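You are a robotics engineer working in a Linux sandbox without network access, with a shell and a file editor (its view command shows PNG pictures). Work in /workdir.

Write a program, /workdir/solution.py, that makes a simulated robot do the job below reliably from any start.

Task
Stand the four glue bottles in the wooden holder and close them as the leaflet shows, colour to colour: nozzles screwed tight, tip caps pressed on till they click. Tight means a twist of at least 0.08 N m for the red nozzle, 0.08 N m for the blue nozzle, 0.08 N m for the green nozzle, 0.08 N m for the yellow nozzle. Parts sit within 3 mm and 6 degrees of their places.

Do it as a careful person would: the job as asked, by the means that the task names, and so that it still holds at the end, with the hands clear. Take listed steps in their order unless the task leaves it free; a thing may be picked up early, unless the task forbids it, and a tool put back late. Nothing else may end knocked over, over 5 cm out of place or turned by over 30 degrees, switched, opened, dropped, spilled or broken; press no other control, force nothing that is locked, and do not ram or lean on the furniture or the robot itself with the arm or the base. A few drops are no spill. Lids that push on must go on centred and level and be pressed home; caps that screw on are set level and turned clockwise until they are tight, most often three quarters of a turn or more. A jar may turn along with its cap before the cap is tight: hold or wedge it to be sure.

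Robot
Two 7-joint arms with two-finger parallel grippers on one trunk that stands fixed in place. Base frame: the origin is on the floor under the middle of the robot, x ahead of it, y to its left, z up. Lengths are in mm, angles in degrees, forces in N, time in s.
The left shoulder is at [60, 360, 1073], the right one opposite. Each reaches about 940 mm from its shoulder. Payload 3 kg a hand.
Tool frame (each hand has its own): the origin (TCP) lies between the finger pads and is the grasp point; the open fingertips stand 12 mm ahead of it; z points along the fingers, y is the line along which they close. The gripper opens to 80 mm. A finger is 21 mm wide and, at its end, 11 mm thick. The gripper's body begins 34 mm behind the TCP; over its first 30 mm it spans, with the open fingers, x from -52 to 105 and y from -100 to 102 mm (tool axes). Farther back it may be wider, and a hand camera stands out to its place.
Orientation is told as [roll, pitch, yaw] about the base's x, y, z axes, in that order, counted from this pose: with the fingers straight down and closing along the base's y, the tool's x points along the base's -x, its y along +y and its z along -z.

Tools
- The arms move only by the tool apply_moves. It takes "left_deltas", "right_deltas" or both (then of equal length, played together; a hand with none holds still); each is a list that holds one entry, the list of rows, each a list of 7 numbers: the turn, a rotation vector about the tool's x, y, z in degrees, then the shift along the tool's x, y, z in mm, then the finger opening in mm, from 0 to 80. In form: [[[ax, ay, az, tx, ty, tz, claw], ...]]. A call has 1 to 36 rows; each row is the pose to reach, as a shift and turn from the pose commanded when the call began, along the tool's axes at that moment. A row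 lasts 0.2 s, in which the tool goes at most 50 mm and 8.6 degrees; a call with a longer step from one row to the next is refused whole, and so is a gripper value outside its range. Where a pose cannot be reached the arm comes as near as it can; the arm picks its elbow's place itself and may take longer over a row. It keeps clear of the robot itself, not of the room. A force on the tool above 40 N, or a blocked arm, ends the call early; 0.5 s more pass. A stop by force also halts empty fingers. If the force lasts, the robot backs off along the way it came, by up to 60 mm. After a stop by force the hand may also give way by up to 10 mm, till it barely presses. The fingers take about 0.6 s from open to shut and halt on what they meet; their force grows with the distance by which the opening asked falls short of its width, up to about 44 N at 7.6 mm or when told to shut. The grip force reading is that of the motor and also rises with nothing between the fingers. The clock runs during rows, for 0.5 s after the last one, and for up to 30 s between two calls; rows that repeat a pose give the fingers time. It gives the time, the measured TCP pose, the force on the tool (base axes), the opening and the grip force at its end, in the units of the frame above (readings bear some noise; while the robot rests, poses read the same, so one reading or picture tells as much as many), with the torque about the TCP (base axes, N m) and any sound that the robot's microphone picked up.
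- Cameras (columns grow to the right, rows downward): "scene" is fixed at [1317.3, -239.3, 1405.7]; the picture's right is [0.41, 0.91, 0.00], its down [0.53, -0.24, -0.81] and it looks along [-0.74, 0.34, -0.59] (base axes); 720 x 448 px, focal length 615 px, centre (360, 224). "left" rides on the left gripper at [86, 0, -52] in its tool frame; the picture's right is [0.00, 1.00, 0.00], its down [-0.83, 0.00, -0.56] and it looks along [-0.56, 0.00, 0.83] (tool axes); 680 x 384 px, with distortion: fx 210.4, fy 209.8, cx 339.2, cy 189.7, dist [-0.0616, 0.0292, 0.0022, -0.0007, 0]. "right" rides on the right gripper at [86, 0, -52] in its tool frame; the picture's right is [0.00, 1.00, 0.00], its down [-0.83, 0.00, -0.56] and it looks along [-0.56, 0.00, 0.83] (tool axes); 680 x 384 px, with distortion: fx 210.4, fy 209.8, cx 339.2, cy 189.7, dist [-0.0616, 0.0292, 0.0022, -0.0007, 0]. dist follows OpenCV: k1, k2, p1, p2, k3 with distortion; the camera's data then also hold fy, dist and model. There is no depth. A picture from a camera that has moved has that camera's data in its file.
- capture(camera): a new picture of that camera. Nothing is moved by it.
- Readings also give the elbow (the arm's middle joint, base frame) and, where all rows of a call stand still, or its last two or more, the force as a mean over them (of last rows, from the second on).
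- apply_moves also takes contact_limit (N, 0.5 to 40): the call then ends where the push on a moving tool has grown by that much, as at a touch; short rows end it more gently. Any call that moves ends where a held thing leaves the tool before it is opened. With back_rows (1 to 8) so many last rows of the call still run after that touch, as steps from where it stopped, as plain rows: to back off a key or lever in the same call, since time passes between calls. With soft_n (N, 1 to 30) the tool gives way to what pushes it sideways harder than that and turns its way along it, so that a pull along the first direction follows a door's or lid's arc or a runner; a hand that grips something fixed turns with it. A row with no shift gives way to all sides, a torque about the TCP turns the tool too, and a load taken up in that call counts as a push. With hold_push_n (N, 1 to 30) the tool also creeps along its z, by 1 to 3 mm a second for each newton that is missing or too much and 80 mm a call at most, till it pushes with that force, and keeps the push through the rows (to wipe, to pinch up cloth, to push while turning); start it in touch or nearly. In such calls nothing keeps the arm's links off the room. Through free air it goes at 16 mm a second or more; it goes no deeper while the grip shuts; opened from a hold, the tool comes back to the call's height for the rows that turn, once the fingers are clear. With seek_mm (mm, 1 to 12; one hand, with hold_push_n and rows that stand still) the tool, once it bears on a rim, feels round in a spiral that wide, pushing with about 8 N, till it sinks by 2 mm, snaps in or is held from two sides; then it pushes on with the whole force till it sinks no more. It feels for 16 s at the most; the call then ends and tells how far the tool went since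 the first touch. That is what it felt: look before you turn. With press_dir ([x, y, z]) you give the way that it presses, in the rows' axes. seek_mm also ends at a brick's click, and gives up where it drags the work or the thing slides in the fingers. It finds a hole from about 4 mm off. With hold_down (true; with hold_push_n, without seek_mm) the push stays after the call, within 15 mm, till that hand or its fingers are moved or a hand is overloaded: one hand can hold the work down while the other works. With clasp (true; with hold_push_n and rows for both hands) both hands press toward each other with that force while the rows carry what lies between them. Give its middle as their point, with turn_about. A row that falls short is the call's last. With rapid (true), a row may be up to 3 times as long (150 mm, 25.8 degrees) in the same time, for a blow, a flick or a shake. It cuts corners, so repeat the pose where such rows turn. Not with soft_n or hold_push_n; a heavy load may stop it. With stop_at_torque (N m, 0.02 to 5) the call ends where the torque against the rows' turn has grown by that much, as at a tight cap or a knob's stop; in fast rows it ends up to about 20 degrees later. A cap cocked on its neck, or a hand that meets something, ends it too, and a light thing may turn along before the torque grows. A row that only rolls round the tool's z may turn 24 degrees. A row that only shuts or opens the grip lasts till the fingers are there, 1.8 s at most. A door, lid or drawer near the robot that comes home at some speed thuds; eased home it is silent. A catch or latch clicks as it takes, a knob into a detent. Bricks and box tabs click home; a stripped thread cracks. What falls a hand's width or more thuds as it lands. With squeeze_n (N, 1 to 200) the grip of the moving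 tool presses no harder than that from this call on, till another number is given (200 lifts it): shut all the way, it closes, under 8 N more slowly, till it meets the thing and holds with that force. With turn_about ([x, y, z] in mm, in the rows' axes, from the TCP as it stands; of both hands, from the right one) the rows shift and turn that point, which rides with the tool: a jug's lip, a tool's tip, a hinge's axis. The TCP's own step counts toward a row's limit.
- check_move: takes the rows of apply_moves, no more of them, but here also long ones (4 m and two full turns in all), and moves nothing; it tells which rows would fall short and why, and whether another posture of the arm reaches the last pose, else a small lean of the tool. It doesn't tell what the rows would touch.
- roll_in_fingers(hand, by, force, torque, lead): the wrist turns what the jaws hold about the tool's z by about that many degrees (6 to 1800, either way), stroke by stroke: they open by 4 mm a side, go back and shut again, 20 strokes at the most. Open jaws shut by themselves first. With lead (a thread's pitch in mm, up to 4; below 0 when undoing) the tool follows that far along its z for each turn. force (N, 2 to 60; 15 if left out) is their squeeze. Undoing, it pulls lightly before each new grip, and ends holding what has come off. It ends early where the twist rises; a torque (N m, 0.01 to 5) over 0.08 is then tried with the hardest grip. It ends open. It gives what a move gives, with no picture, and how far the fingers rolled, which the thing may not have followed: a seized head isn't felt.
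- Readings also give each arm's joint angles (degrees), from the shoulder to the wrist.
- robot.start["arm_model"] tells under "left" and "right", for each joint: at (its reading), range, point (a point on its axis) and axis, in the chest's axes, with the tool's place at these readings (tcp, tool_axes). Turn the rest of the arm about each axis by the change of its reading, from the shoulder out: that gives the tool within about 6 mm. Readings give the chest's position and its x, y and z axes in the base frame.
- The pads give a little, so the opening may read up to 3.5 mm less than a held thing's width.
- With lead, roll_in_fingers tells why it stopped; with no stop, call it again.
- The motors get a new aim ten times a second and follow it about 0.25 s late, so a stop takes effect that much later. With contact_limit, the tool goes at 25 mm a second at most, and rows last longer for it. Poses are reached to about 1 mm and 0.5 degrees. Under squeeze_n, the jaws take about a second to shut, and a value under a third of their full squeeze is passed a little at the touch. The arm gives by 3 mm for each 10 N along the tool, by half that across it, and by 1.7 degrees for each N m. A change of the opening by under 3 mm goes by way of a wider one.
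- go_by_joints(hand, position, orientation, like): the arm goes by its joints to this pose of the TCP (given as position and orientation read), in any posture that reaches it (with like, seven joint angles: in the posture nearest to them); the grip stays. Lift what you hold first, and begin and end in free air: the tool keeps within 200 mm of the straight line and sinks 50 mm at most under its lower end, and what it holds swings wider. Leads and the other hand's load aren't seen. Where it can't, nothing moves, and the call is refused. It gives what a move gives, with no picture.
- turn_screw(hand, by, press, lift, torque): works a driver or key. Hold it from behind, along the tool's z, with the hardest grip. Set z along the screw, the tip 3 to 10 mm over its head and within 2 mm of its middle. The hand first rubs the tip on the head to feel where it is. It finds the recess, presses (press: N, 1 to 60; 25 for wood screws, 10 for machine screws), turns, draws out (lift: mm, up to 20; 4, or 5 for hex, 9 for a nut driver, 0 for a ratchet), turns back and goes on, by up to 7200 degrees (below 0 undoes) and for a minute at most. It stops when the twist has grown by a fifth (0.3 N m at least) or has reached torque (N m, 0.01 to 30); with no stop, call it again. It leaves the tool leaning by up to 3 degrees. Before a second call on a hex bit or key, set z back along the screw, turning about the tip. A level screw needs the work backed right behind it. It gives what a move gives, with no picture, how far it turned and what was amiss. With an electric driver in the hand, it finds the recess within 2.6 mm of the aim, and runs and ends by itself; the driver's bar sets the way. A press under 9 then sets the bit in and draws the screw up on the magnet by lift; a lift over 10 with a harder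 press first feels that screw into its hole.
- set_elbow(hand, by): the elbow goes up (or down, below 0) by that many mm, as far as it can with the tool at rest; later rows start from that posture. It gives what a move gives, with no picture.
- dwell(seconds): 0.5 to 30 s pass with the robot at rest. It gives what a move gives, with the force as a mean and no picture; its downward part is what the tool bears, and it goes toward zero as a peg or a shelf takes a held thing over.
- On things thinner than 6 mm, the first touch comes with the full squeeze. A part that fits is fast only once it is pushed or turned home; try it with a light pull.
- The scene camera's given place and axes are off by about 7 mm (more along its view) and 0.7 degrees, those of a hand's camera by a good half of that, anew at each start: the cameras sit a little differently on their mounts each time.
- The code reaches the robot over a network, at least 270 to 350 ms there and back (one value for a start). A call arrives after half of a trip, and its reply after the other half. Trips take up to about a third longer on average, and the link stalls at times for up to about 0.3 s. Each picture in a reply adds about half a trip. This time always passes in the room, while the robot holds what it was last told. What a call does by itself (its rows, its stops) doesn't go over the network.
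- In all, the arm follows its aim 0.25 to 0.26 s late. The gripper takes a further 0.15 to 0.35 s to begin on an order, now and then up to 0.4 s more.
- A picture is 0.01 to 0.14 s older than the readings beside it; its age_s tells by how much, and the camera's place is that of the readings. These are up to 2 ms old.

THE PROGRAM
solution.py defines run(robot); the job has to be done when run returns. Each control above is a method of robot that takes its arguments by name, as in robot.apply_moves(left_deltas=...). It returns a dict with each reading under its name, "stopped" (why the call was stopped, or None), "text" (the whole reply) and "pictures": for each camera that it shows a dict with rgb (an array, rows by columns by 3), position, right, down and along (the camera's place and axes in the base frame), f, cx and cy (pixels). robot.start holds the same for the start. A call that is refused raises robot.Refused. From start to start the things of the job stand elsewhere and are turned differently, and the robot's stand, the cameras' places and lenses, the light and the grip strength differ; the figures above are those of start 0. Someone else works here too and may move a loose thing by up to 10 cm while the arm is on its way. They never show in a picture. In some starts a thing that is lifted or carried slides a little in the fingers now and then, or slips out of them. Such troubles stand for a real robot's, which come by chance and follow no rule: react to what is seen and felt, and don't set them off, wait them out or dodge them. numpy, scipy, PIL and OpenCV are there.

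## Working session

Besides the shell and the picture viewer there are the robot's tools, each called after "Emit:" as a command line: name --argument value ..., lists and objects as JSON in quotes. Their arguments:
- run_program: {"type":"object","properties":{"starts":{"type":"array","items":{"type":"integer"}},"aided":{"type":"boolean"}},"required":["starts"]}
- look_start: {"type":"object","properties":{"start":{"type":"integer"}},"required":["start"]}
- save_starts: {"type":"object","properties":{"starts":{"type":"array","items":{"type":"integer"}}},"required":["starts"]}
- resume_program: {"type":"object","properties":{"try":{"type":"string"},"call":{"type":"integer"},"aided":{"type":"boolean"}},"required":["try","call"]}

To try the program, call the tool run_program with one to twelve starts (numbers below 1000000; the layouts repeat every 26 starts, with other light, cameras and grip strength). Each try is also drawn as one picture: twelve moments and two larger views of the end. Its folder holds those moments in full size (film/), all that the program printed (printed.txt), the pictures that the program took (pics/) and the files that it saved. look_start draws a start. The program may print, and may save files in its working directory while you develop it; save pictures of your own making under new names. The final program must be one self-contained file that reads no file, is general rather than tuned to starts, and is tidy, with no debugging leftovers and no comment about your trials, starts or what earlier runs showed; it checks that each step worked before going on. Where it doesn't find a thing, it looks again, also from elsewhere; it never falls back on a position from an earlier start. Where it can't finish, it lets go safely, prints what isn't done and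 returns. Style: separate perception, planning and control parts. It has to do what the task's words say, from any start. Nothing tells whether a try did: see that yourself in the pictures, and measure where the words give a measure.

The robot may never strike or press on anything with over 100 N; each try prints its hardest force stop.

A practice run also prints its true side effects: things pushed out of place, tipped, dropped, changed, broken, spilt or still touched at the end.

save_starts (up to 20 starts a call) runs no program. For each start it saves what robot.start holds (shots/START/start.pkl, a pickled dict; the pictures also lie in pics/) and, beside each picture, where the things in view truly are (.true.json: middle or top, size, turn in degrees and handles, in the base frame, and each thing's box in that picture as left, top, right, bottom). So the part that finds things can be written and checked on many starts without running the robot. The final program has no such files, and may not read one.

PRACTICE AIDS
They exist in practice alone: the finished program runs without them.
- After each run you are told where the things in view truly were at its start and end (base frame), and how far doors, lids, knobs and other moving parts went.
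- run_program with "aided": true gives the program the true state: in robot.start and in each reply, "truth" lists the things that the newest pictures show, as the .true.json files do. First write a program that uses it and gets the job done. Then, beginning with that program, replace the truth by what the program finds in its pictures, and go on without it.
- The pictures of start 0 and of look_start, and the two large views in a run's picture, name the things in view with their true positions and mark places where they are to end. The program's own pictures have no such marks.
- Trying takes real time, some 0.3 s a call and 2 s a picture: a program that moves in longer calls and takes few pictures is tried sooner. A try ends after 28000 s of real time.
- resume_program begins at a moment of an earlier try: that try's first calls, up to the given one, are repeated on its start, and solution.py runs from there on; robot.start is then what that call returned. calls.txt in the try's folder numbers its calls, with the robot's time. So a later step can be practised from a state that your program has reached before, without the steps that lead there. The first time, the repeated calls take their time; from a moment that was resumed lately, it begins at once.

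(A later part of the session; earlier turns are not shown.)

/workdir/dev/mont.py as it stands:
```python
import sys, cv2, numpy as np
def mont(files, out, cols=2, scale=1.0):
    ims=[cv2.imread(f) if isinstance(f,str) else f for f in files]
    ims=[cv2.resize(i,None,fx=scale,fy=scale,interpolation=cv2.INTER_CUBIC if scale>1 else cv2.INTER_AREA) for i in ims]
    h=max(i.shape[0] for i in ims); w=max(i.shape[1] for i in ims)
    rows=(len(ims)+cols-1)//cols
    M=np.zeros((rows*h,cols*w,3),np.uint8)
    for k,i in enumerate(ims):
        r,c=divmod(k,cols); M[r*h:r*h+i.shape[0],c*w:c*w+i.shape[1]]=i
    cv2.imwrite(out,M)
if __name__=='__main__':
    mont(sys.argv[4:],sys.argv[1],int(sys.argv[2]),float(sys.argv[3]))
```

View /tmp/a.png

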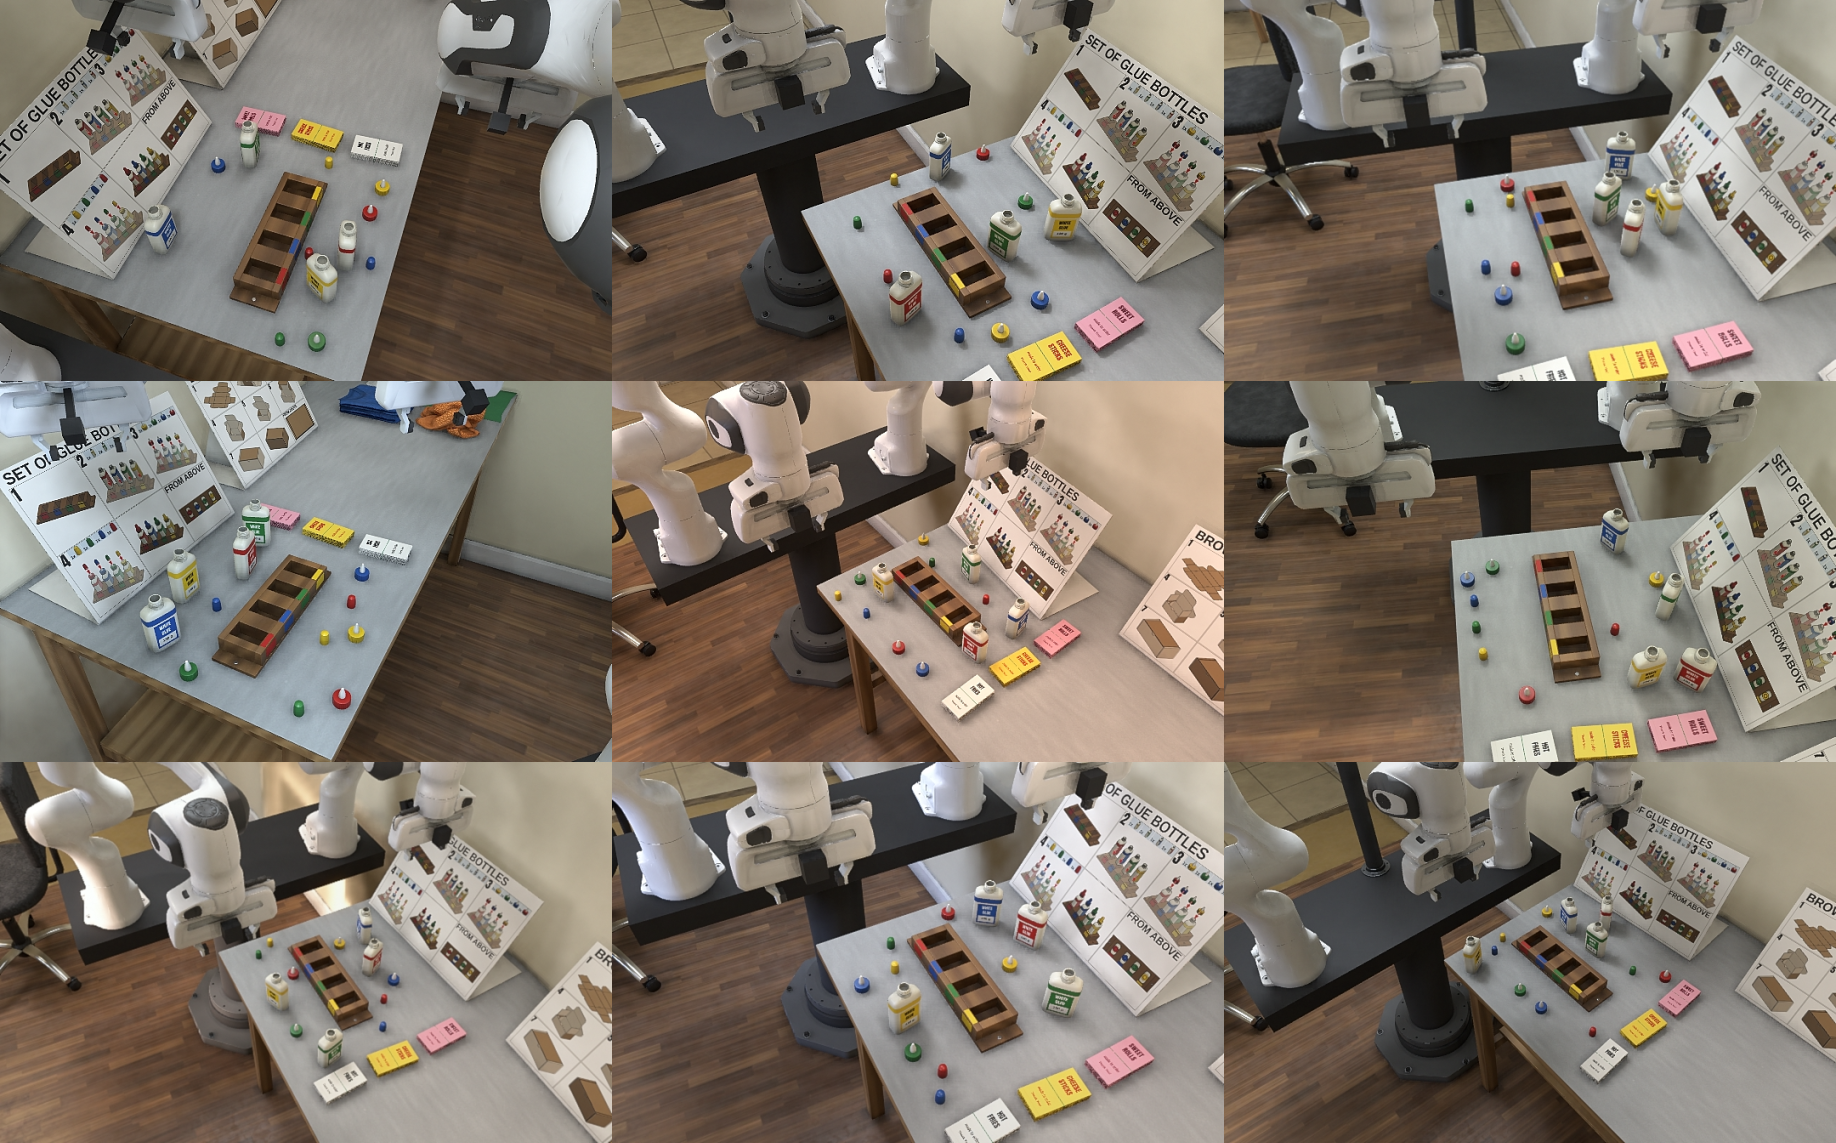

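View /tmp/b.png

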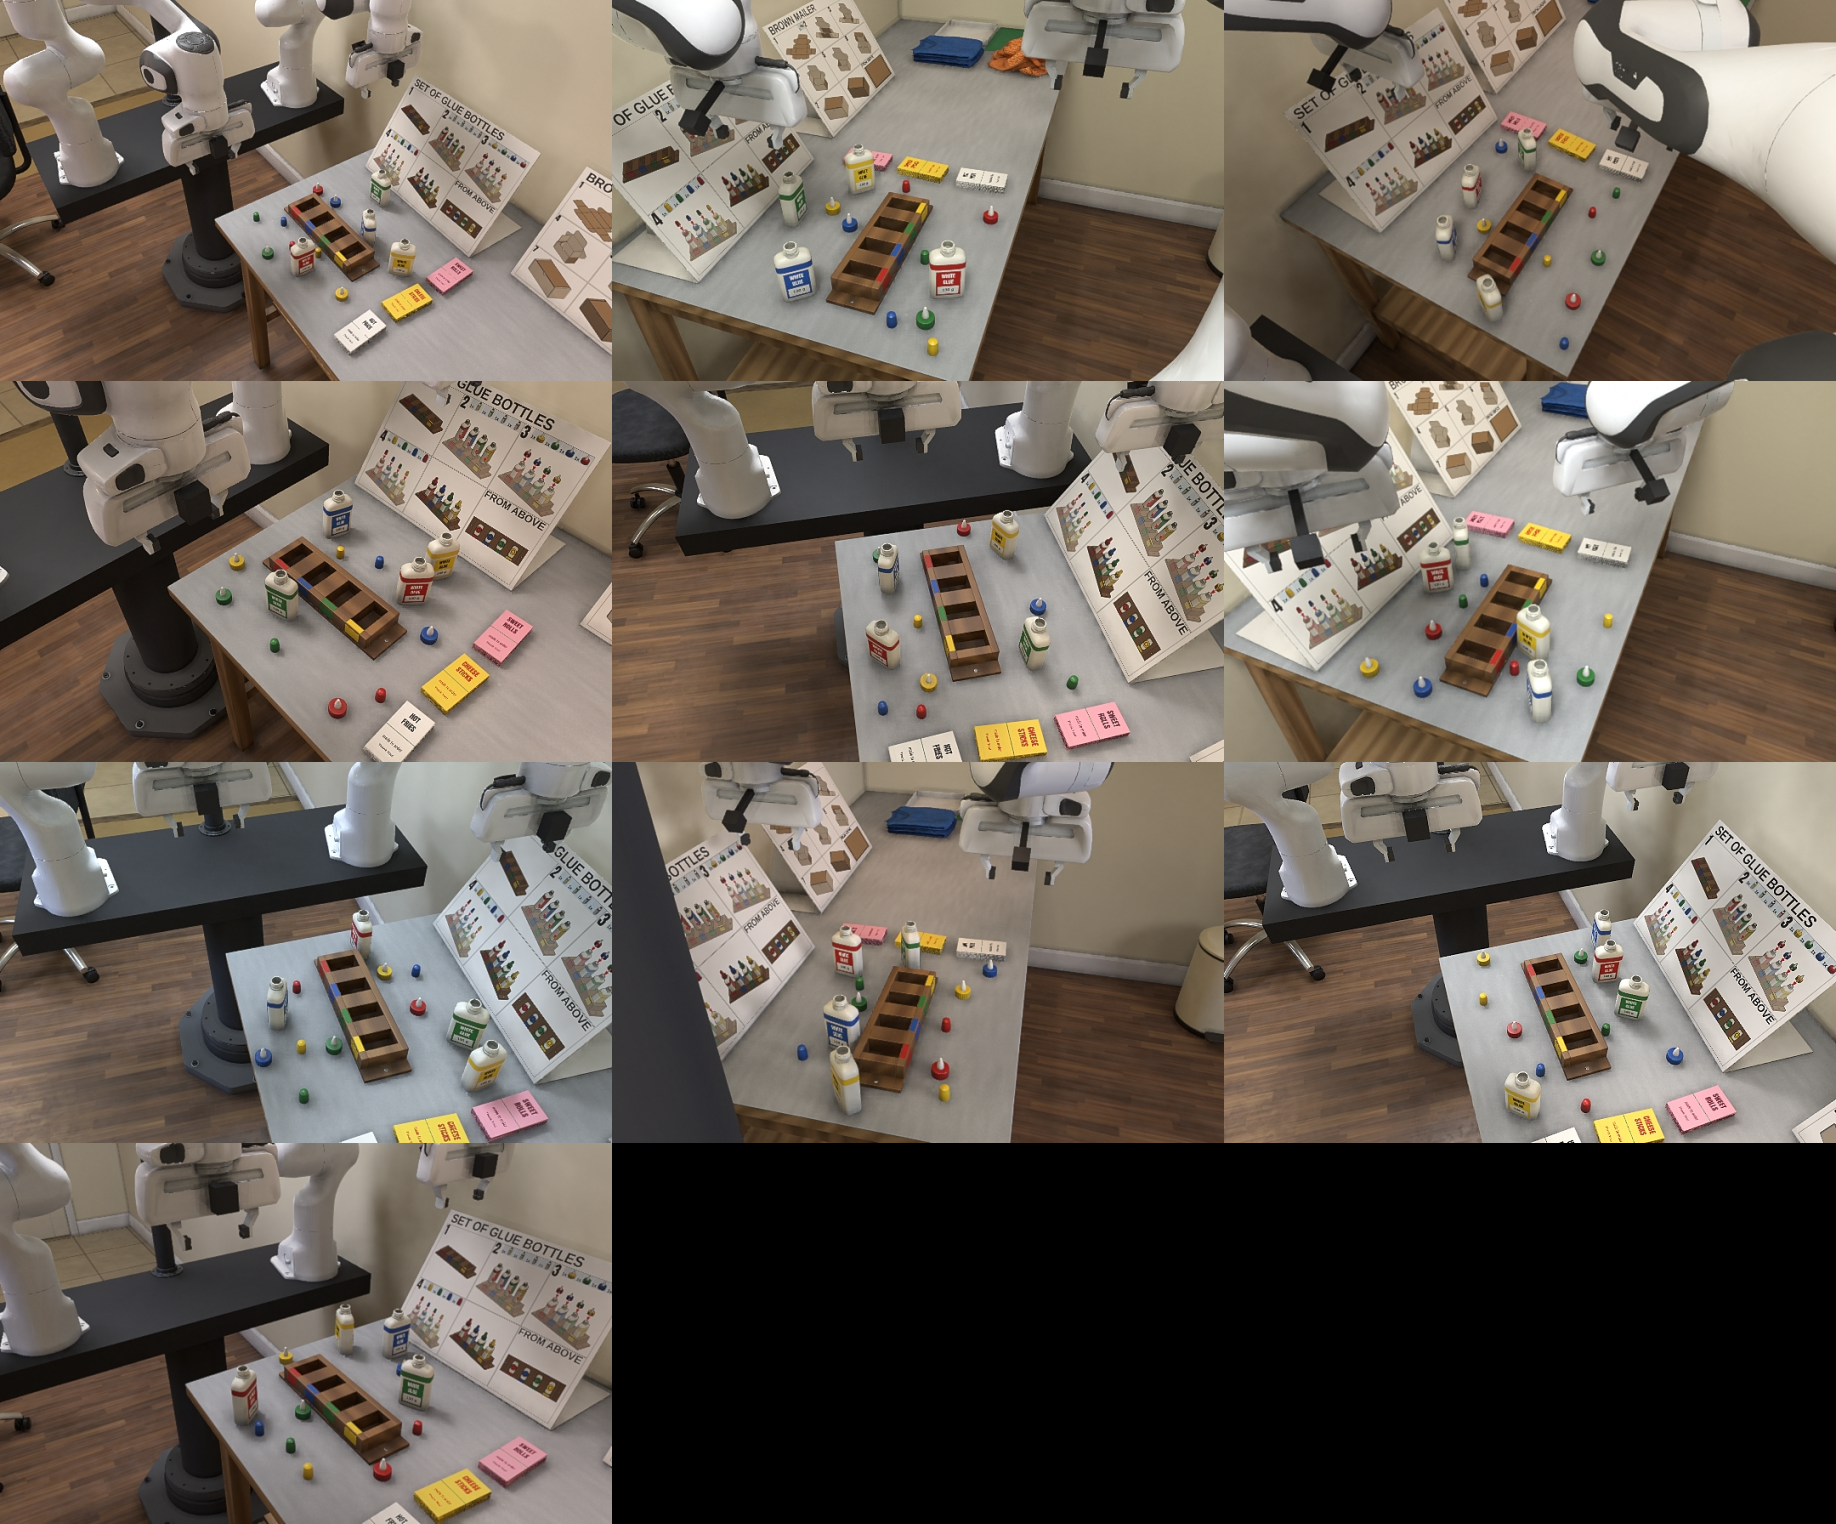

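Emit:
look_start --start 3

```text
time_s: 0.0
left_position: [475.5, 330.7, 1020.9]
left_orientation: [0.0, 0.0, 0.0]
left_force: [0.2, -0.3, 0.3]
left_moment: [0.04, -0.01, 0.02]
left_opening: 80.0
left_grip_force: 0.0
left_joint angles: [-0.8, -19.1, 4.8, 147.0, 2.0, 52.1, 2.5]
left_elbow: [35.2, 352.0, 1400.7]
right_position: [638.5, -55.0, 1060.6]
right_orientation: [0.0, 0.0, 0.0]
right_force: [-1.0, -1.3, 0.7]
right_moment: [-0.02, 0.01, -0.01]
right_opening: 79.7
right_grip_force: 0.0
right_joint angles: [23.8, 19.1, 4.7, 94.5, -1.7, 66.5, 28.9]
right_elbow: [223.9, -281.1, 1346.7]
chest position: [0.1, -0.1, 1073.1]
chest axes: [[1.0, 0.0, 0.0], [0.0, 1.0, 0.0], [0.0, 0.0, 1.0]]
pictures: runs/003_start3/pics/000_scene.png, runs/003_start3/pics/000_right.png, runs/003_start3/pics/000_left.png
```

```bash
cd /workdir; cat > dev/stat2.py <<'E'
import json,pickle,numpy as np
for s in range(26):
    T={}
    for c in ['scene','left','right']:
        for t in json.load(open(f'shots/{s}/pics/000_{c}.true.json'))['things']: T[t['name']]=t
    d=pickle.load(open(f'shots/{s}/start.pkl','rb'))
    o=[]
    for n,t in T.items():
        if any(k in n for k in ['nozzle','tip cap','labelled']):
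            p=np.array(t['centre'][:2]); r=min(np.linalg.norm(p-[60,360]),np.linalg.norm(p-[60,-360]))
            if r>780: o.append('%s %.0f'%(n.split()[-1],r))
    P=d['pictures']
    print(s,o,P['scene']['position'],P['scene']['f'],P['scene']['rgb'].shape,P['left']['f'],P['left']['rgb'].shape,P['left'].get('dist'),P['left'].get('model'),P['right']['f'])
    if s==2: print([ (n,t['centre'],t['size'],t['yaw']) for n,t in T.items()])
E
python3 dev/stat2.py
python3 - <<'E'
import cv2
a=cv2.imread('shots/3/pics/000_scene.png')[20:310,80:390]
b=cv2.imread('shots/2/pics/000_scene.png')[0:230,380:720]
c=cv2.imread('shots/5/pics/000_scene.png')[0:230,40:380]
import sys; sys.path.insert(0,'dev')
from mont import mont
mont([a,b,c,cv2.imread('shots/1/pics/000_scene.png')[0:290,100:440]],'/tmp/a.png',2,2.5)
E
```

```text
0 ['bottle 852', 'bottle 781', 'cap 857'] [1317.3 -239.3 1405.7] 615.4 (448, 720, 3) 210.4 (384, 680, 3) [-0.0616  0.0292  0.0022 -0.0007  0.    ] radial 210.4
1 ['bottle 836', 'nozzle 796'] [ 803.8 -756.4 1860.3] 615.4 (448, 720, 3) 210.4 (384, 680, 3) [-0.0616  0.0292  0.0022 -0.0007  0.    ] radial 210.4
2 [] [  27.1   17.4 1540.3] 615.4 (448, 720, 3) 210.4 (384, 680, 3) [-0.0616  0.0292  0.0022 -0.0007  0.    ] radial 210.4
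[('red-labelled glue bottle', [738.0, 18.0, 793.0], [57.0, 30.0, 106.0], -38.0), ('blue-labelled glue bottle', [630.0, 45.0, 793.0], [57.0, 30.0, 106.0], -47.0), ('green-labelled glue bottle', [636.0, -275.0, 793.0], [57.0, 30.0, 106.0], -176.0), ('yellow-labelled glue bottle', [571.0, 112.0, 793.0], [57.0, 30.0, 106.0], -164.0), ('red nozzle', [784.0, -120.0, 757.0], [29.0, 29.0, 34.0], -179.0), ('red tip cap', [692.0, -6.0, 752.0], [17.0, 17.0, 25.0], 9.0), ('blue nozzle', [491.0, -131.0, 757.0], [29.0, 29.0, 34.0], -124.0), ('blue tip cap', [503.0, -220.0, 752.0], [17.0, 17.0, 25.0], -162.0), ('green nozzle', [401.0, -115.0, 757.0], [29.0, 29.0, 34.0], -39.0), ('green tip cap', [493.0, 84.0, 752.0], [17.0, 17.0, 25.0], 21.0), ('yellow nozzle', [424.0, -162.0, 757.0], [29.0, 29.0, 34.0], -26.0), ('yellow tip cap', [574.0, -240.0, 752.0], [17.0, 17.0, 25.0], -107.0), ('white pouch bundle', [693.0, -346.0, 748.0], [54.0, 104.0, 16.0], -42.0), ('glue bottle leaflet', [841.0, 164.0, 873.0], [420.0, 193.0, 265.0], -50.0), ('yellow pouch bundle', [788.0, -251.0, 748.0], [54.0, 104.0, 16.0], -49.0), ('pink pouch bundle', [884.0, -155.0, 748.0], [54.0, 104.0, 16.0], -43.0)]
3 [] [ -48.4 -327.  1387.8] 615.4 (448, 720, 3) 210.4 (384, 680, 3) [-0.0616  0.0292  0.0022 -0.0007  0.    ] radial 210.4
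4 ['bottle 881', 'nozzle 860', 'cap 799', 'cap 801', 'cap 793'] [1096.6 -942.7 1643.6] 615.4 (448, 720, 3) 210.4 (384, 680, 3) [-0.0616  0.0292  0.0022 -0.0007  0.    ] radial 210.4
5 ['bottle 780'] [1062.4  -52.  1600. ] 615.4 (448, 720, 3) 210.4 (384, 680, 3) [-0.0616  0.0292  0.0022 -0.0007  0.    ] radial 210.4
6 [] [1045.6 -186.8 1491.8] 615.4 (448, 720, 3) 210.4 (384, 680, 3) [-0.0616  0.0292  0.0022 -0.0007  0.    ] radial 210.4
7 [] [ -20.6 -162.5 1580.5] 615.4 (448, 720, 3) 210.4 (384, 680, 3) [-0.0616  0.0292  0.0022 -0.0007  0.    ] radial 210.4
8 ['nozzle 784'] [1134.9 -178.2 1496.4] 615.4 (448, 720, 3) 210.4 (384, 680, 3) [-0.0616  0.0292  0.0022 -0.0007  0.    ] radial 210.4
9 ['nozzle 806'] [1275.6 -154.9 1434.3] 615.4 (448, 720, 3) 210.4 (384, 680, 3) [-0.0616  0.0292  0.0022 -0.0007  0.    ] radial 210.4
10 ['bottle 794'] [ -99.6   96.4 1429.7] 615.4 (448, 720, 3) 210.4 (384, 680, 3) [-0.0616  0.0292  0.0022 -0.0007  0.    ] radial 210.4
11 ['bottle 813'] [1328.7 -498.9 1719.7] 615.4 (448, 720, 3) 210.4 (384, 680, 3) [-0.0616  0.0292  0.0022 -0.0007  0.    ] radial 210.4
12 ['bottle 791', 'bottle 790', 'nozzle 838'] [1231.8  -76.4 1606.1] 615.4 (448, 720, 3) 210.4 (384, 680, 3) [-0.0616  0.0292  0.0022 -0.0007  0.    ] radial 210.4
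13 [] [1309.4 -366.9 1781.4] 615.4 (448, 720, 3) 210.4 (384, 680, 3) [-0.0616  0.0292  0.0022 -0.0007  0.    ] radial 210.4
14 ['cap 797'] [1147.3 -307.  1518.6] 615.4 (448, 720, 3) 210.4 (384, 680, 3) [-0.0616  0.0292  0.0022 -0.0007  0.    ] radial 210.4
15 [] [1126.2 -475.4 1791.7] 615.4 (448, 720, 3) 210.4 (384, 680, 3) [-0.0616  0.0292  0.0022 -0.0007  0.    ] radial 210.4
16 ['bottle 826', 'nozzle 841'] [1388.5 -501.7 1722.1] 615.4 (448, 720, 3) 210.4 (384, 680, 3) [-0.0616  0.0292  0.0022 -0.0007  0.    ] radial 210.4
17 [] [ -94.5 -249.9 1384.9] 610.2 (448, 720, 3) 210.4 (384, 680, 3) [-0.0616  0.0292  0.0022 -0.0007  0.    ] radial 210.4
18 [] [  79.5 -121.  1574.4] 557.0 (448, 720, 3) 210.4 (384, 680, 3) [-0.0616  0.0292  0.0022 -0.0007  0.    ] radial 210.4
19 [] [ 943.4 -286.1 1509.5] 615.4 (448, 720, 3) 210.4 (384, 680, 3) [-0.0616  0.0292  0.0022 -0.0007  0.    ] radial 210.4
20 [] [1005.6 -115.4 1520.6] 601.5 (448, 720, 3) 210.4 (384, 680, 3) [-0.0616  0.0292  0.0022 -0.0007  0.    ] radial 210.4
21 ['bottle 821', 'bottle 850'] [  26.4  133.4 1435.9] 615.4 (448, 720, 3) 210.4 (384, 680, 3) [-0.0616  0.0292  0.0022 -0.0007  0.    ] radial 210.4
22 [] [1156.2 -103.7 1507.3] 615.4 (448, 720, 3) 210.4 (384, 680, 3) [-0.0616  0.0292  0.0022 -0.0007  0.    ] radial 210.4
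23 [] [-221.5  -91.5 1375.7] 615.4 (448, 720, 3) 210.4 (384, 680, 3) [-0.0616  0.0292  0.0022 -0.0007  0.    ] radial 210.4
24 ['bottle 807', 'cap 813'] [1179.5 -127.6 1510.7] 561.4 (448, 720, 3) 210.4 (384, 680, 3) [-0.0616  0.0292  0.0022 -0.0007  0.    ] radial 210.4
25 ['nozzle 805'] [1244.2 -394.1 1355.9] 615.4 (448, 720, 3) 210.4 (384, 680, 3) [-0.0616  0.0292  0.0022 -0.0007  0.    ] radial 210.4
```

View /tmp/a.png

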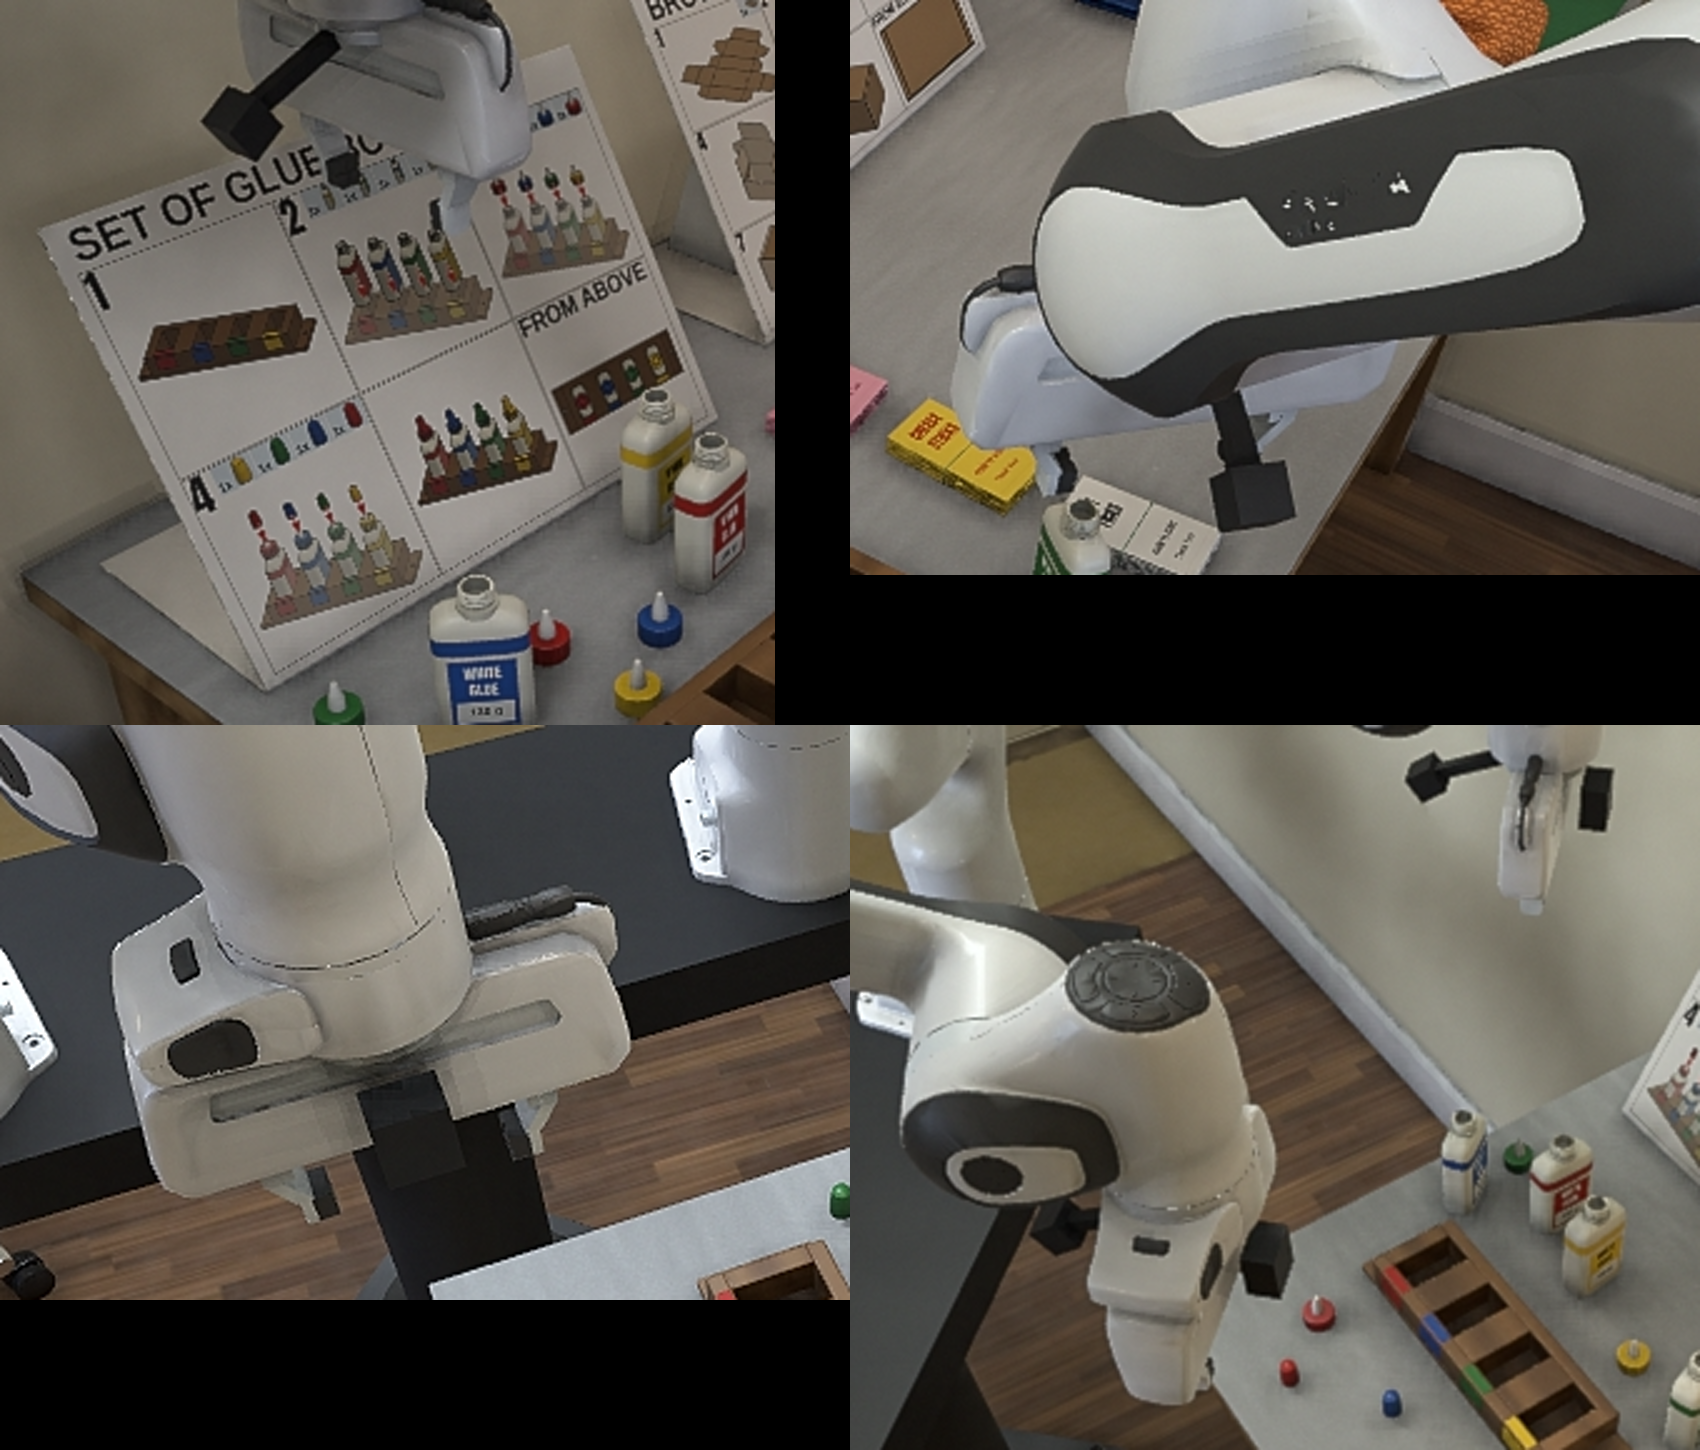

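```bash
cd /workdir; cat > dev/lib0.py <<'E'
import numpy as np, pickle, time
from scipy.spatial.transform import Rotation as Rot
R0=np.diag([-1.,1,-1])
def Rof(o): return Rot.from_euler('xyz',o,degrees=True).as_matrix()@R0
def down(yaw,tilt=0): return Rof([0,0,yaw])@Rot.from_euler('y',tilt,degrees=True).as_matrix()
class A:
    def __init__(s,robot,h): s.r=robot; s.h=h; s.last=robot.start; s.claw=robot.start[h+'_opening'] if robot.start[h+'_opening']<79 else 80
    @property
    def p(s): return np.array(s.last[s.h+'_position'])
    @property
    def R(s): return Rof(s.last[s.h+'_orientation'])
    def rows(s,rows,**k):
        s.last=s.r.apply_moves(**{s.h+'_deltas':[rows]},**k); return s.last
    def go(s,p=None,R=None,claw=None,step=40,astep=8,hold=0,**k):
        p=s.p if p is None else np.array(p,float); R=s.R if R is None else R
        if claw is not None: s.claw=claw
        d=s.R.T@(p-s.p); w=Rot.from_matrix(s.R.T@R).as_rotvec(degrees=True)
        n=int(max(1,np.ceil(np.linalg.norm(d)/step),np.ceil(np.linalg.norm(w)/astep)))
        rows=[[*(w*i/n),*(d*i/n),s.claw] for i in range(1,n+1)]
        rows+= [rows[-1]]*hold
        rows=[[float(x) for x in r] for r in rows]
        return s.rows(rows,**k)
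    def grip(s,c,**k):
        s.claw=c; return s.rows([[0,0,0,0,0,0,c]],**k)
    def show(s,tag=''):
        L=s.last;h=s.h
        print(tag,'t',L['time_s'],'p',L[h+'_position'],'o',L[h+'_orientation'],'F',L[h+'_force'],'M',L[h+'_moment'],'open',L[h+'_opening'],'gf',L[h+'_grip_force'],'stop',L['stopped'])
    def cap(s):
        return s.r.capture(camera=s.h)
E
cat dev/lib0.py > solution.py; cat >> solution.py <<'E'
def run(robot):
    print(robot.start.keys()); print(robot.start.get('truth'))
    print([m for m in dir(robot) if not m.startswith('_')])
    L=A(robot,'left'); Rr=A(robot,'right')
    r=Rr.go([450,-400,1100]); print(r['text']); print(r.keys(), r['pictures'].keys()); Rr.show()
    r=L.go([560,200,1050]); L.show()
    c=L.cap(); print(c['text'],c.keys())
    for p,yaw,tilt in [([640,50,1000],0,-34),([640,50,920],0,-34),([640,50,920],0,0),([640,50,900],90,0),([640,150,930],90,0),([640,200,930],90,25),([640,100,900],-90,0),([550,50,880],0,0)]:
        L.go(p,down(yaw,tilt)) if abs(yaw)<91 else None
        L.show(str((p,yaw,tilt))); print(L.last['left_joint angles']); L.cap()
    L.grip(30); L.cap(); L.grip(0); L.cap(); L.show()
    robot.capture(camera='scene')
    print(robot.check_move(left_deltas=[[[0,0,0,-400,0,100,80]]]))
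E
```

```text
(no output)
```

Emit:
run_program --starts '[0]' --aided true

```text
start 0: the program ran to its end; ended at 35 s after 25 calls; force stops 0; side effects: none; picture: runs/004_start0/film.png
truly, at the start (base frame, mm): red-labelled glue bottle middle [848.0, -36.0, 793.0], turned -161.0 degrees; blue-labelled glue bottle middle [694.0, 163.0, 793.0], turned -19.0 degrees; green-labelled glue bottle middle [818.0, 171.0, 793.0], turned -178.0 degrees; yellow-labelled glue bottle middle [544.0, 186.0, 793.0], turned -48.0 degrees; red nozzle middle [790.0, 268.0, 757.0], turned 127.0 degrees; red tip cap middle [607.0, -49.0, 752.0], turned 136.0 degrees; blue nozzle middle [507.0, -16.0, 757.0], turned 128.0 degrees; blue tip cap middle [877.0, 101.0, 752.0], turned 20.0 degrees; green nozzle middle [653.0, -45.0, 757.0], turned 170.0 degrees; green tip cap middle [473.0, 55.0, 752.0], turned -75.0 degrees; yellow nozzle middle [676.0, -94.0, 757.0], turned -76.0 degrees; yellow tip cap middle [535.0, -73.0, 752.0], turned -58.0 degrees; glue bottle leaflet middle [752.0, 416.0, 873.0], turned -2.0 degrees
truly, at the end (base frame, mm): red-labelled glue bottle middle [848.0, -36.0, 793.0], turned -161.0 degrees; blue-labelled glue bottle middle [694.0, 163.0, 793.0], turned -19.0 degrees; green-labelled glue bottle middle [818.0, 171.0, 793.0], turned -178.0 degrees; yellow-labelled glue bottle middle [544.0, 186.0, 793.0], turned -48.0 degrees; red nozzle middle [790.0, 268.0, 757.0], turned 127.0 degrees; red tip cap middle [607.0, -49.0, 752.0], turned 136.0 degrees; blue nozzle middle [507.0, -16.0, 757.0], turned 128.0 degrees; blue tip cap middle [877.0, 101.0, 752.0], turned 20.0 degrees; green nozzle middle [653.0, -45.0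, 757.0], turned 170.0 degrees; green tip cap middle [473.0, 55.0, 752.0], turned -75.0 degrees; yellow nozzle middle [676.0, -94.0, 757.0], turned -76.0 degrees; yellow tip cap middle [535.0, -73.0, 752.0], turned -58.0 degrees; yellow pouch bundle middle [935.0, 80.0, 748.0], turned -4.0 degrees; glue bottle leaflet middle [752.0, 416.0, 873.0], turned -2.0 degrees; white pouch bundle middle [935.0, -55.0, 748.0], turned 3.0 degrees; pink pouch bundle middle [935.0, 215.0, 748.0], turned 2.0 degrees
 (row 1: the arm is stretched; short by 149.0 mm and 0.0 degrees; no clear posture reaches the last pose from here)', 'truth': [{'name': 'red-labelled glue bottle', 'centre': [848.0, -36.0, 793.0], 'size': [57.0, 30.0, 106.0], 'yaw': -161.0, 'tilt': 0, 'foot_top_z': [740.0, 846.0]}, {'name': 'blue-labelled glue bottle', 'centre': [694.0, 163.0, 793.0], 'size': [57.0, 30.0, 106.0], 'yaw': -19.0, 'tilt': 0, 'foot_top_z': [740.0, 846.0]}, {'name': 'green-labelled glue bottle', 'centre': [818.0, 171.0, 793.0], 'size': [57.0, 30.0, 106.0], 'yaw': -178.0, 'tilt': 0, 'foot_top_z': [740.0, 846.0]}, {'name': 'yellow-labelled glue bottle', 'centre': [544.0, 186.0, 793.0], 'size': [57.0, 30.0, 106.0], 'yaw': -48.0, 'tilt': 0, 'foot_top_z': [740.0, 846.0]}, {'name': 'red nozzle', 'centre': [790.0, 268.0, 757.0], 'size': [29.0, 29.0, 34.0], 'yaw': 127.0, 'tilt': 0, 'foot_top_z': [740.0, 774.0]}, {'name': 'red tip cap', 'centre': [607.0, -49.0, 752.0], 'size': [17.0, 17.0, 25.0], 'yaw': 136.0, 'tilt': 0, 'foot_top_z': [740.0, 765.0]}, {'name': 'blue nozzle', 'centre': [507.0, -16.0, 757.0], 'size': [29.0, 29.0, 34.0], 'yaw': 128.0, 'tilt': 0, 'foot_top_z': [740.0, 774.0]}, {'name': 'blue tip cap', 'centre': [877.0, 101.0, 752.0], 'size': [17.0, 17.0, 25.0], 'yaw': 20.0, 'tilt': 0, 'foot_top_z':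 [740.0, 765.0]}, {'name': 'green nozzle', 'centre': [653.0, -45.0, 757.0], 'size': [29.0, 29.0, 34.0], 'yaw': 170.0, 'tilt': 0, 'foot_top_z': [740.0, 774.0]}, {'name': 'green tip cap', 'centre': [473.0, 55.0, 752.0], 'size': [17.0, 17.0, 25.0], 'yaw': -75.0, 'tilt': 0, 'foot_top_z': [740.0, 765.0]}, {'name': 'yellow nozzle', 'centre': [676.0, -94.0, 757.0], 'size': [29.0, 29.0, 34.0], 'yaw': -76.0, 'tilt': 0, 'foot_top_z': [740.0, 774.0]}, {'name': 'yellow tip cap', 'centre': [535.0, -73.0, 752.0], 'size': [17.0, 17.0, 25.0], 'yaw': -58.0, 'tilt': 0, 'foot_top_z': [740.0, 765.0]}, {'name': 'yellow pouch bundle', 'centre': [935.0, 80.0, 748.0], 'size': [54.0, 104.0, 16.0], 'yaw': -4.0, 'tilt': 0, 'foot_top_z': [740.0, 756.0]}, {'name': 'glue bottle leaflet', 'centre': [752.0, 416.0, 873.0], 'size': [420.0, 193.0, 265.0], 'yaw': -2.0, 'tilt': 0, 'foot_top_z': [740.0, 1005.0]}, {'name': 'white pouch bundle', 'centre': [935.0, -55.0, 748.0], 'size': [54.0, 104.0, 16.0], 'yaw': 3.0, 'tilt': 0, 'foot_top_z': [740.0, 756.0]}, {'name': 'pink pouch bundle', 'centre': [935.0, 215.0, 748.0], 'size': [54.0, 104.0, 16.0], 'yaw': 2.0, 'tilt': 0, 'foot_top_z': [740.0, 756.0]}], 'pictures': {}}
```

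```bash
cd /workdir/runs/004_start0; ls . pics film; cat calls.txt; cut -c1-700 printed.txt | grep -v "^\[{'name"
```

```text
.:
calls.txt
film
film.png
pics
printed.txt
solution.py

film:
00_0s.png
01_7s.png
02_7s.png
03_15s.png
04_15s.png
05_25s.png
06_25s.png
07_32s.png
08_32s.png
09_35s.png
10_35s.png
11_35s.png

pics:
000_left.json
000_left.png
000_right.json
000_right.png
000_scene.json
000_scene.png
003_left.json
003_left.png
006_left.json
006_left.png
008_left.json
008_left.png
010_left.json
010_left.png
013_left.json
013_left.png
015_left.json
015_left.png
017_left.json
017_left.png
020_left.json
020_left.png
022_left.json
022_left.png
025_left.json
025_left.png
027_left.json
027_left.png
028_scene.json
028_scene.png
1 2.1 s apply_moves
2 3.6 s apply_moves
3 4.1 s capture
4 6.3 s apply_moves
5 6.8 s capture
6 8.4 s apply_moves
7 8.7 s capture
8 10.8 s apply_moves
9 11.2 s capture
10 14.8 s apply_moves
11 15.2 s capture
12 17.0 s apply_moves
13 17.4 s capture
14 19.2 s apply_moves
15 19.6 s capture
16 25.3 s apply_moves
17 25.7 s capture
18 29.2 s apply_moves
19 29.5 s capture
20 31.8 s apply_moves
21 32.1 s capture
22 33.6 s apply_moves
23 34.0 s capture
24 34.5 s capture
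25 35.1 s check_move
dict_keys(['stopped', 'text', 'time_s', 'left_position', 'left_orientation', 'left_force', 'left_moment', 'left_opening', 'left_grip_force', 'left_joint angles', 'left_elbow', 'right_position', 'right_orientation', 'right_force', 'right_moment', 'right_opening', 'right_grip_force', 'right_joint angles', 'right_elbow', 'chest position', 'chest axes', 'truth', 'pictures', 'arm_model'])
['Refused', 'start']
time_s: 2.1
left_position: [513.0, 283.3, 1030.0]
left_orientation: [0.0, 0.0, 0.0]
left_force: [0.8, 0.5, 0.1]
left_moment: [0.01, 0.03, -0.03]
left_opening: 80.1
left_grip_force: 0.0
left_joint angles: [5.1, -12.2, 4.4, 138.7, 1.2, 53.5, 8.7]
left_elbow: [73.0, 351.9, 1399.5]
right_position: [448.1, -401.3, 1099.7]
right_orientation: [0.2, -0.2, 0.0]
right_force: [0.4, 0.2, 0.0]
right_moment: [0.02, 0.02, 0.02]
right_opening: 80.1
right_grip_force: 0.0
right_joint angles: [1.6, -29.5, -6.9, 143.5, -3.6, 65.7, -3.0]
right_elbow: [-24.3, -371.9, 1388.0]
right joints allow a turn about the tool's z of: [180.0, -260.0]
chest position: [0.1, 0.0, 1073.0]
chest axes: [[1.0, -0.0001, -0.0001], [0.0001, 1.0, -0.0001], [0.0001, 0.0001, 1.0]]
dict_keys(['stopped', 'text', 'time_s', 'left_position', 'left_orientation', 'left_force', 'left_moment', 'left_opening', 'left_grip_force', 'left_joint angles', 'left_elbow', 'right_position', 'right_orientation', 'right_force', 'right_moment', 'right_opening', 'right_grip_force', 'right_joint angles', 'right_elbow', "right joints allow a turn about the tool's z of", 'chest position', 'chest axes', 'truth', 'pictures']) dict_keys([])
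 t 2.1 p [448.1, -401.3, 1099.7] o [0.2, -0.2, 0.0] F [0.4, 0.2, 0.0] M [0.02, 0.02, 0.02] open 80.1 gf 0.0 stop None
 t 3.6 p [560.2, 199.8, 1051.2] o [0.1, 0.1, 0.0] F [-1.4, 0.2, -0.4] M [0.01, -0.05, -0.02] open 80.1 gf 0.0 stop None
taken dict_keys(['stopped', 'text', 'taken', 'truth', 'pictures'])
([640, 50, 1000], 0, -34) t 6.3 p [640.3, 48.0, 999.9] o [0.0, -34.1, 0.1] F [-0.5, -0.4, -0.7] M [0.0, -0.03, -0.01] open 80.1 gf 0.0 stop None
[21.7, 14.6, 6.5, 118.9, -48.6, 22.6, 69.2]
([640, 50, 920], 0, -34) t 8.4 p [638.8, 52.1, 920.9] o [-0.1, -34.2, 0.1] F [0.5, 0.8, 0.0] M [-0.02, -0.01, -0.03] open 80.1 gf 0.0 stop None
[25.6, 22.8, 0.3, 118.1, -62.6, 16.2, 83.5]
([640, 50, 920], 0, 0) t 10.8 p [640.9, 49.9, 919.1] o [-0.1, 0.2, -0.2] F [0.5, 0.5, 1.8] M [0.01, 0.03, 0.02] open 80.1 gf 0.0 stop None
[7.3, 30.9, 23.5, 101.1, -15.0, 51.2, 37.1]
([640, 50, 900], 90, 0) t 14.8 p [639.8, 49.6, 899.8] o [0.0, 0.0, 90.3] F [0.6, -0.8, -1.0] M [0.03, -0.03, -0.02] open 80.1 gf 0.1 stop None
[25.7, 30.3, 2.8, 102.1, -1.9, 47.7, 119.6]
([640, 150, 930], 90, 0) t 17.0 p [639.7, 151.6, 930.9] o [0.2, 0.1, 89.6] F [-0.1, -0.6, -0.6] M [-0.01, 0.0, 0.0] open 80.1 gf 0.0 stop None
[19.0, 21.1, 0.8, 111.6, -0.2, 47.5, 109.6]
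([640, 200, 930], 90, 25) t 19.2 p [640.7, 197.8, 930.4] o [-0.4, 24.8, 89.9] F [0.3, -0.7, 0.4] M [0.05, 0.0, 0.0] open 80.1 gf 0.1 stop None
[2.1, 18.6, 9.3, 118.0, 32.2, 43.0, 77.1]
([640, 100, 900], -90, 0) t 25.3 p [640.8, 101.2, 898.8] o [-0.1, 0.1, -90.1] F [0.3, 0.1, 0.3] M [-0.01, 0.01, -0.01] open 80.1 gf 0.0 stop None
[0.0, 29.8, 26.1, 107.2, -17.5, 47.1, -54.9]
([550, 50, 880], 0, 0) t 29.2 p [549.6, 48.7, 880.3] o [-0.1, -0.1, 0.2] F [-0.5, 0.4, -0.1] M [0.0, 0.0, -0.03] open 80.1 gf 0.0 stop None
[19.6, 21.5, 12.9, 120.9, -7.5, 38.2, 37.8]
 t 33.6 p [549.7, 48.8, 880.1] o [-0.1, -0.1, 0.0] F [-0.5, 0.0, 0.8] M [-0.01, -0.03, 0.02] open 0.1 gf 30.1 stop None
{'stopped': None, 'text': 'left hand would fall short: row 1 (row 1: the arm is stretched; short by 149.0 mm and 0.0 degrees; no clear posture reaches the last pose from here)', 'left hand would fall short': 'row 1 (row 1: the arm is stretched; short by 149.0 mm and 0.0 degrees; no clear posture reaches the last pose from here)', 'truth': [{'name': 'red-labelled glue bottle', 'centre': [848.0, -36.0, 793.0], 'size': [57.0, 30.0, 106.0], 'yaw': -161.0, 'tilt': 0, 'foot_top_z': [740.0, 846.0]}, {'name': 'blue-labelled glue bottle', 'centre': [694.0, 163.0, 793.0], 'size': [57.0, 30.0, 106.0], 'yaw': -19.0, 'tilt': 0, 'foot_top_z': [740.0, 846.0]}, {'name': 'green-labelled glue bottle', 'centre
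```

View /workdir/runs/004_start0/film.png

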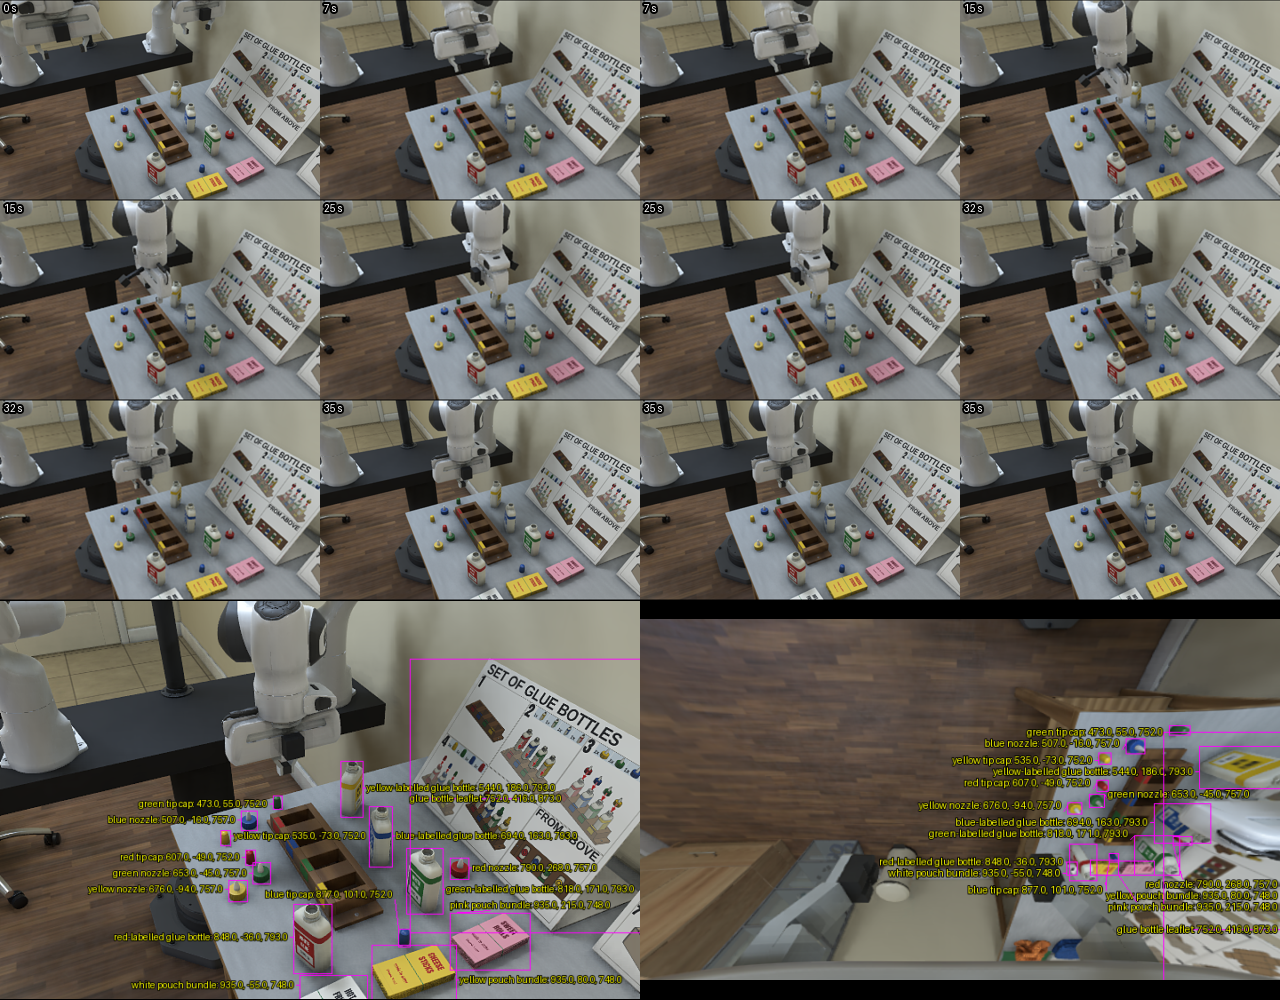

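```bash
cd /workdir/runs/004_start0/pics; python3 /workdir/dev/mont.py /tmp/a.png 2 1.4 006_left.png 008_left.png 010_left.png 013_left.png 015_left.png 017_left.png;  python3 /workdir/dev/mont.py /tmp/b.png 2 1.4 020_left.png 022_left.png 025_left.png 027_left.png
```

```text
(no output)
```

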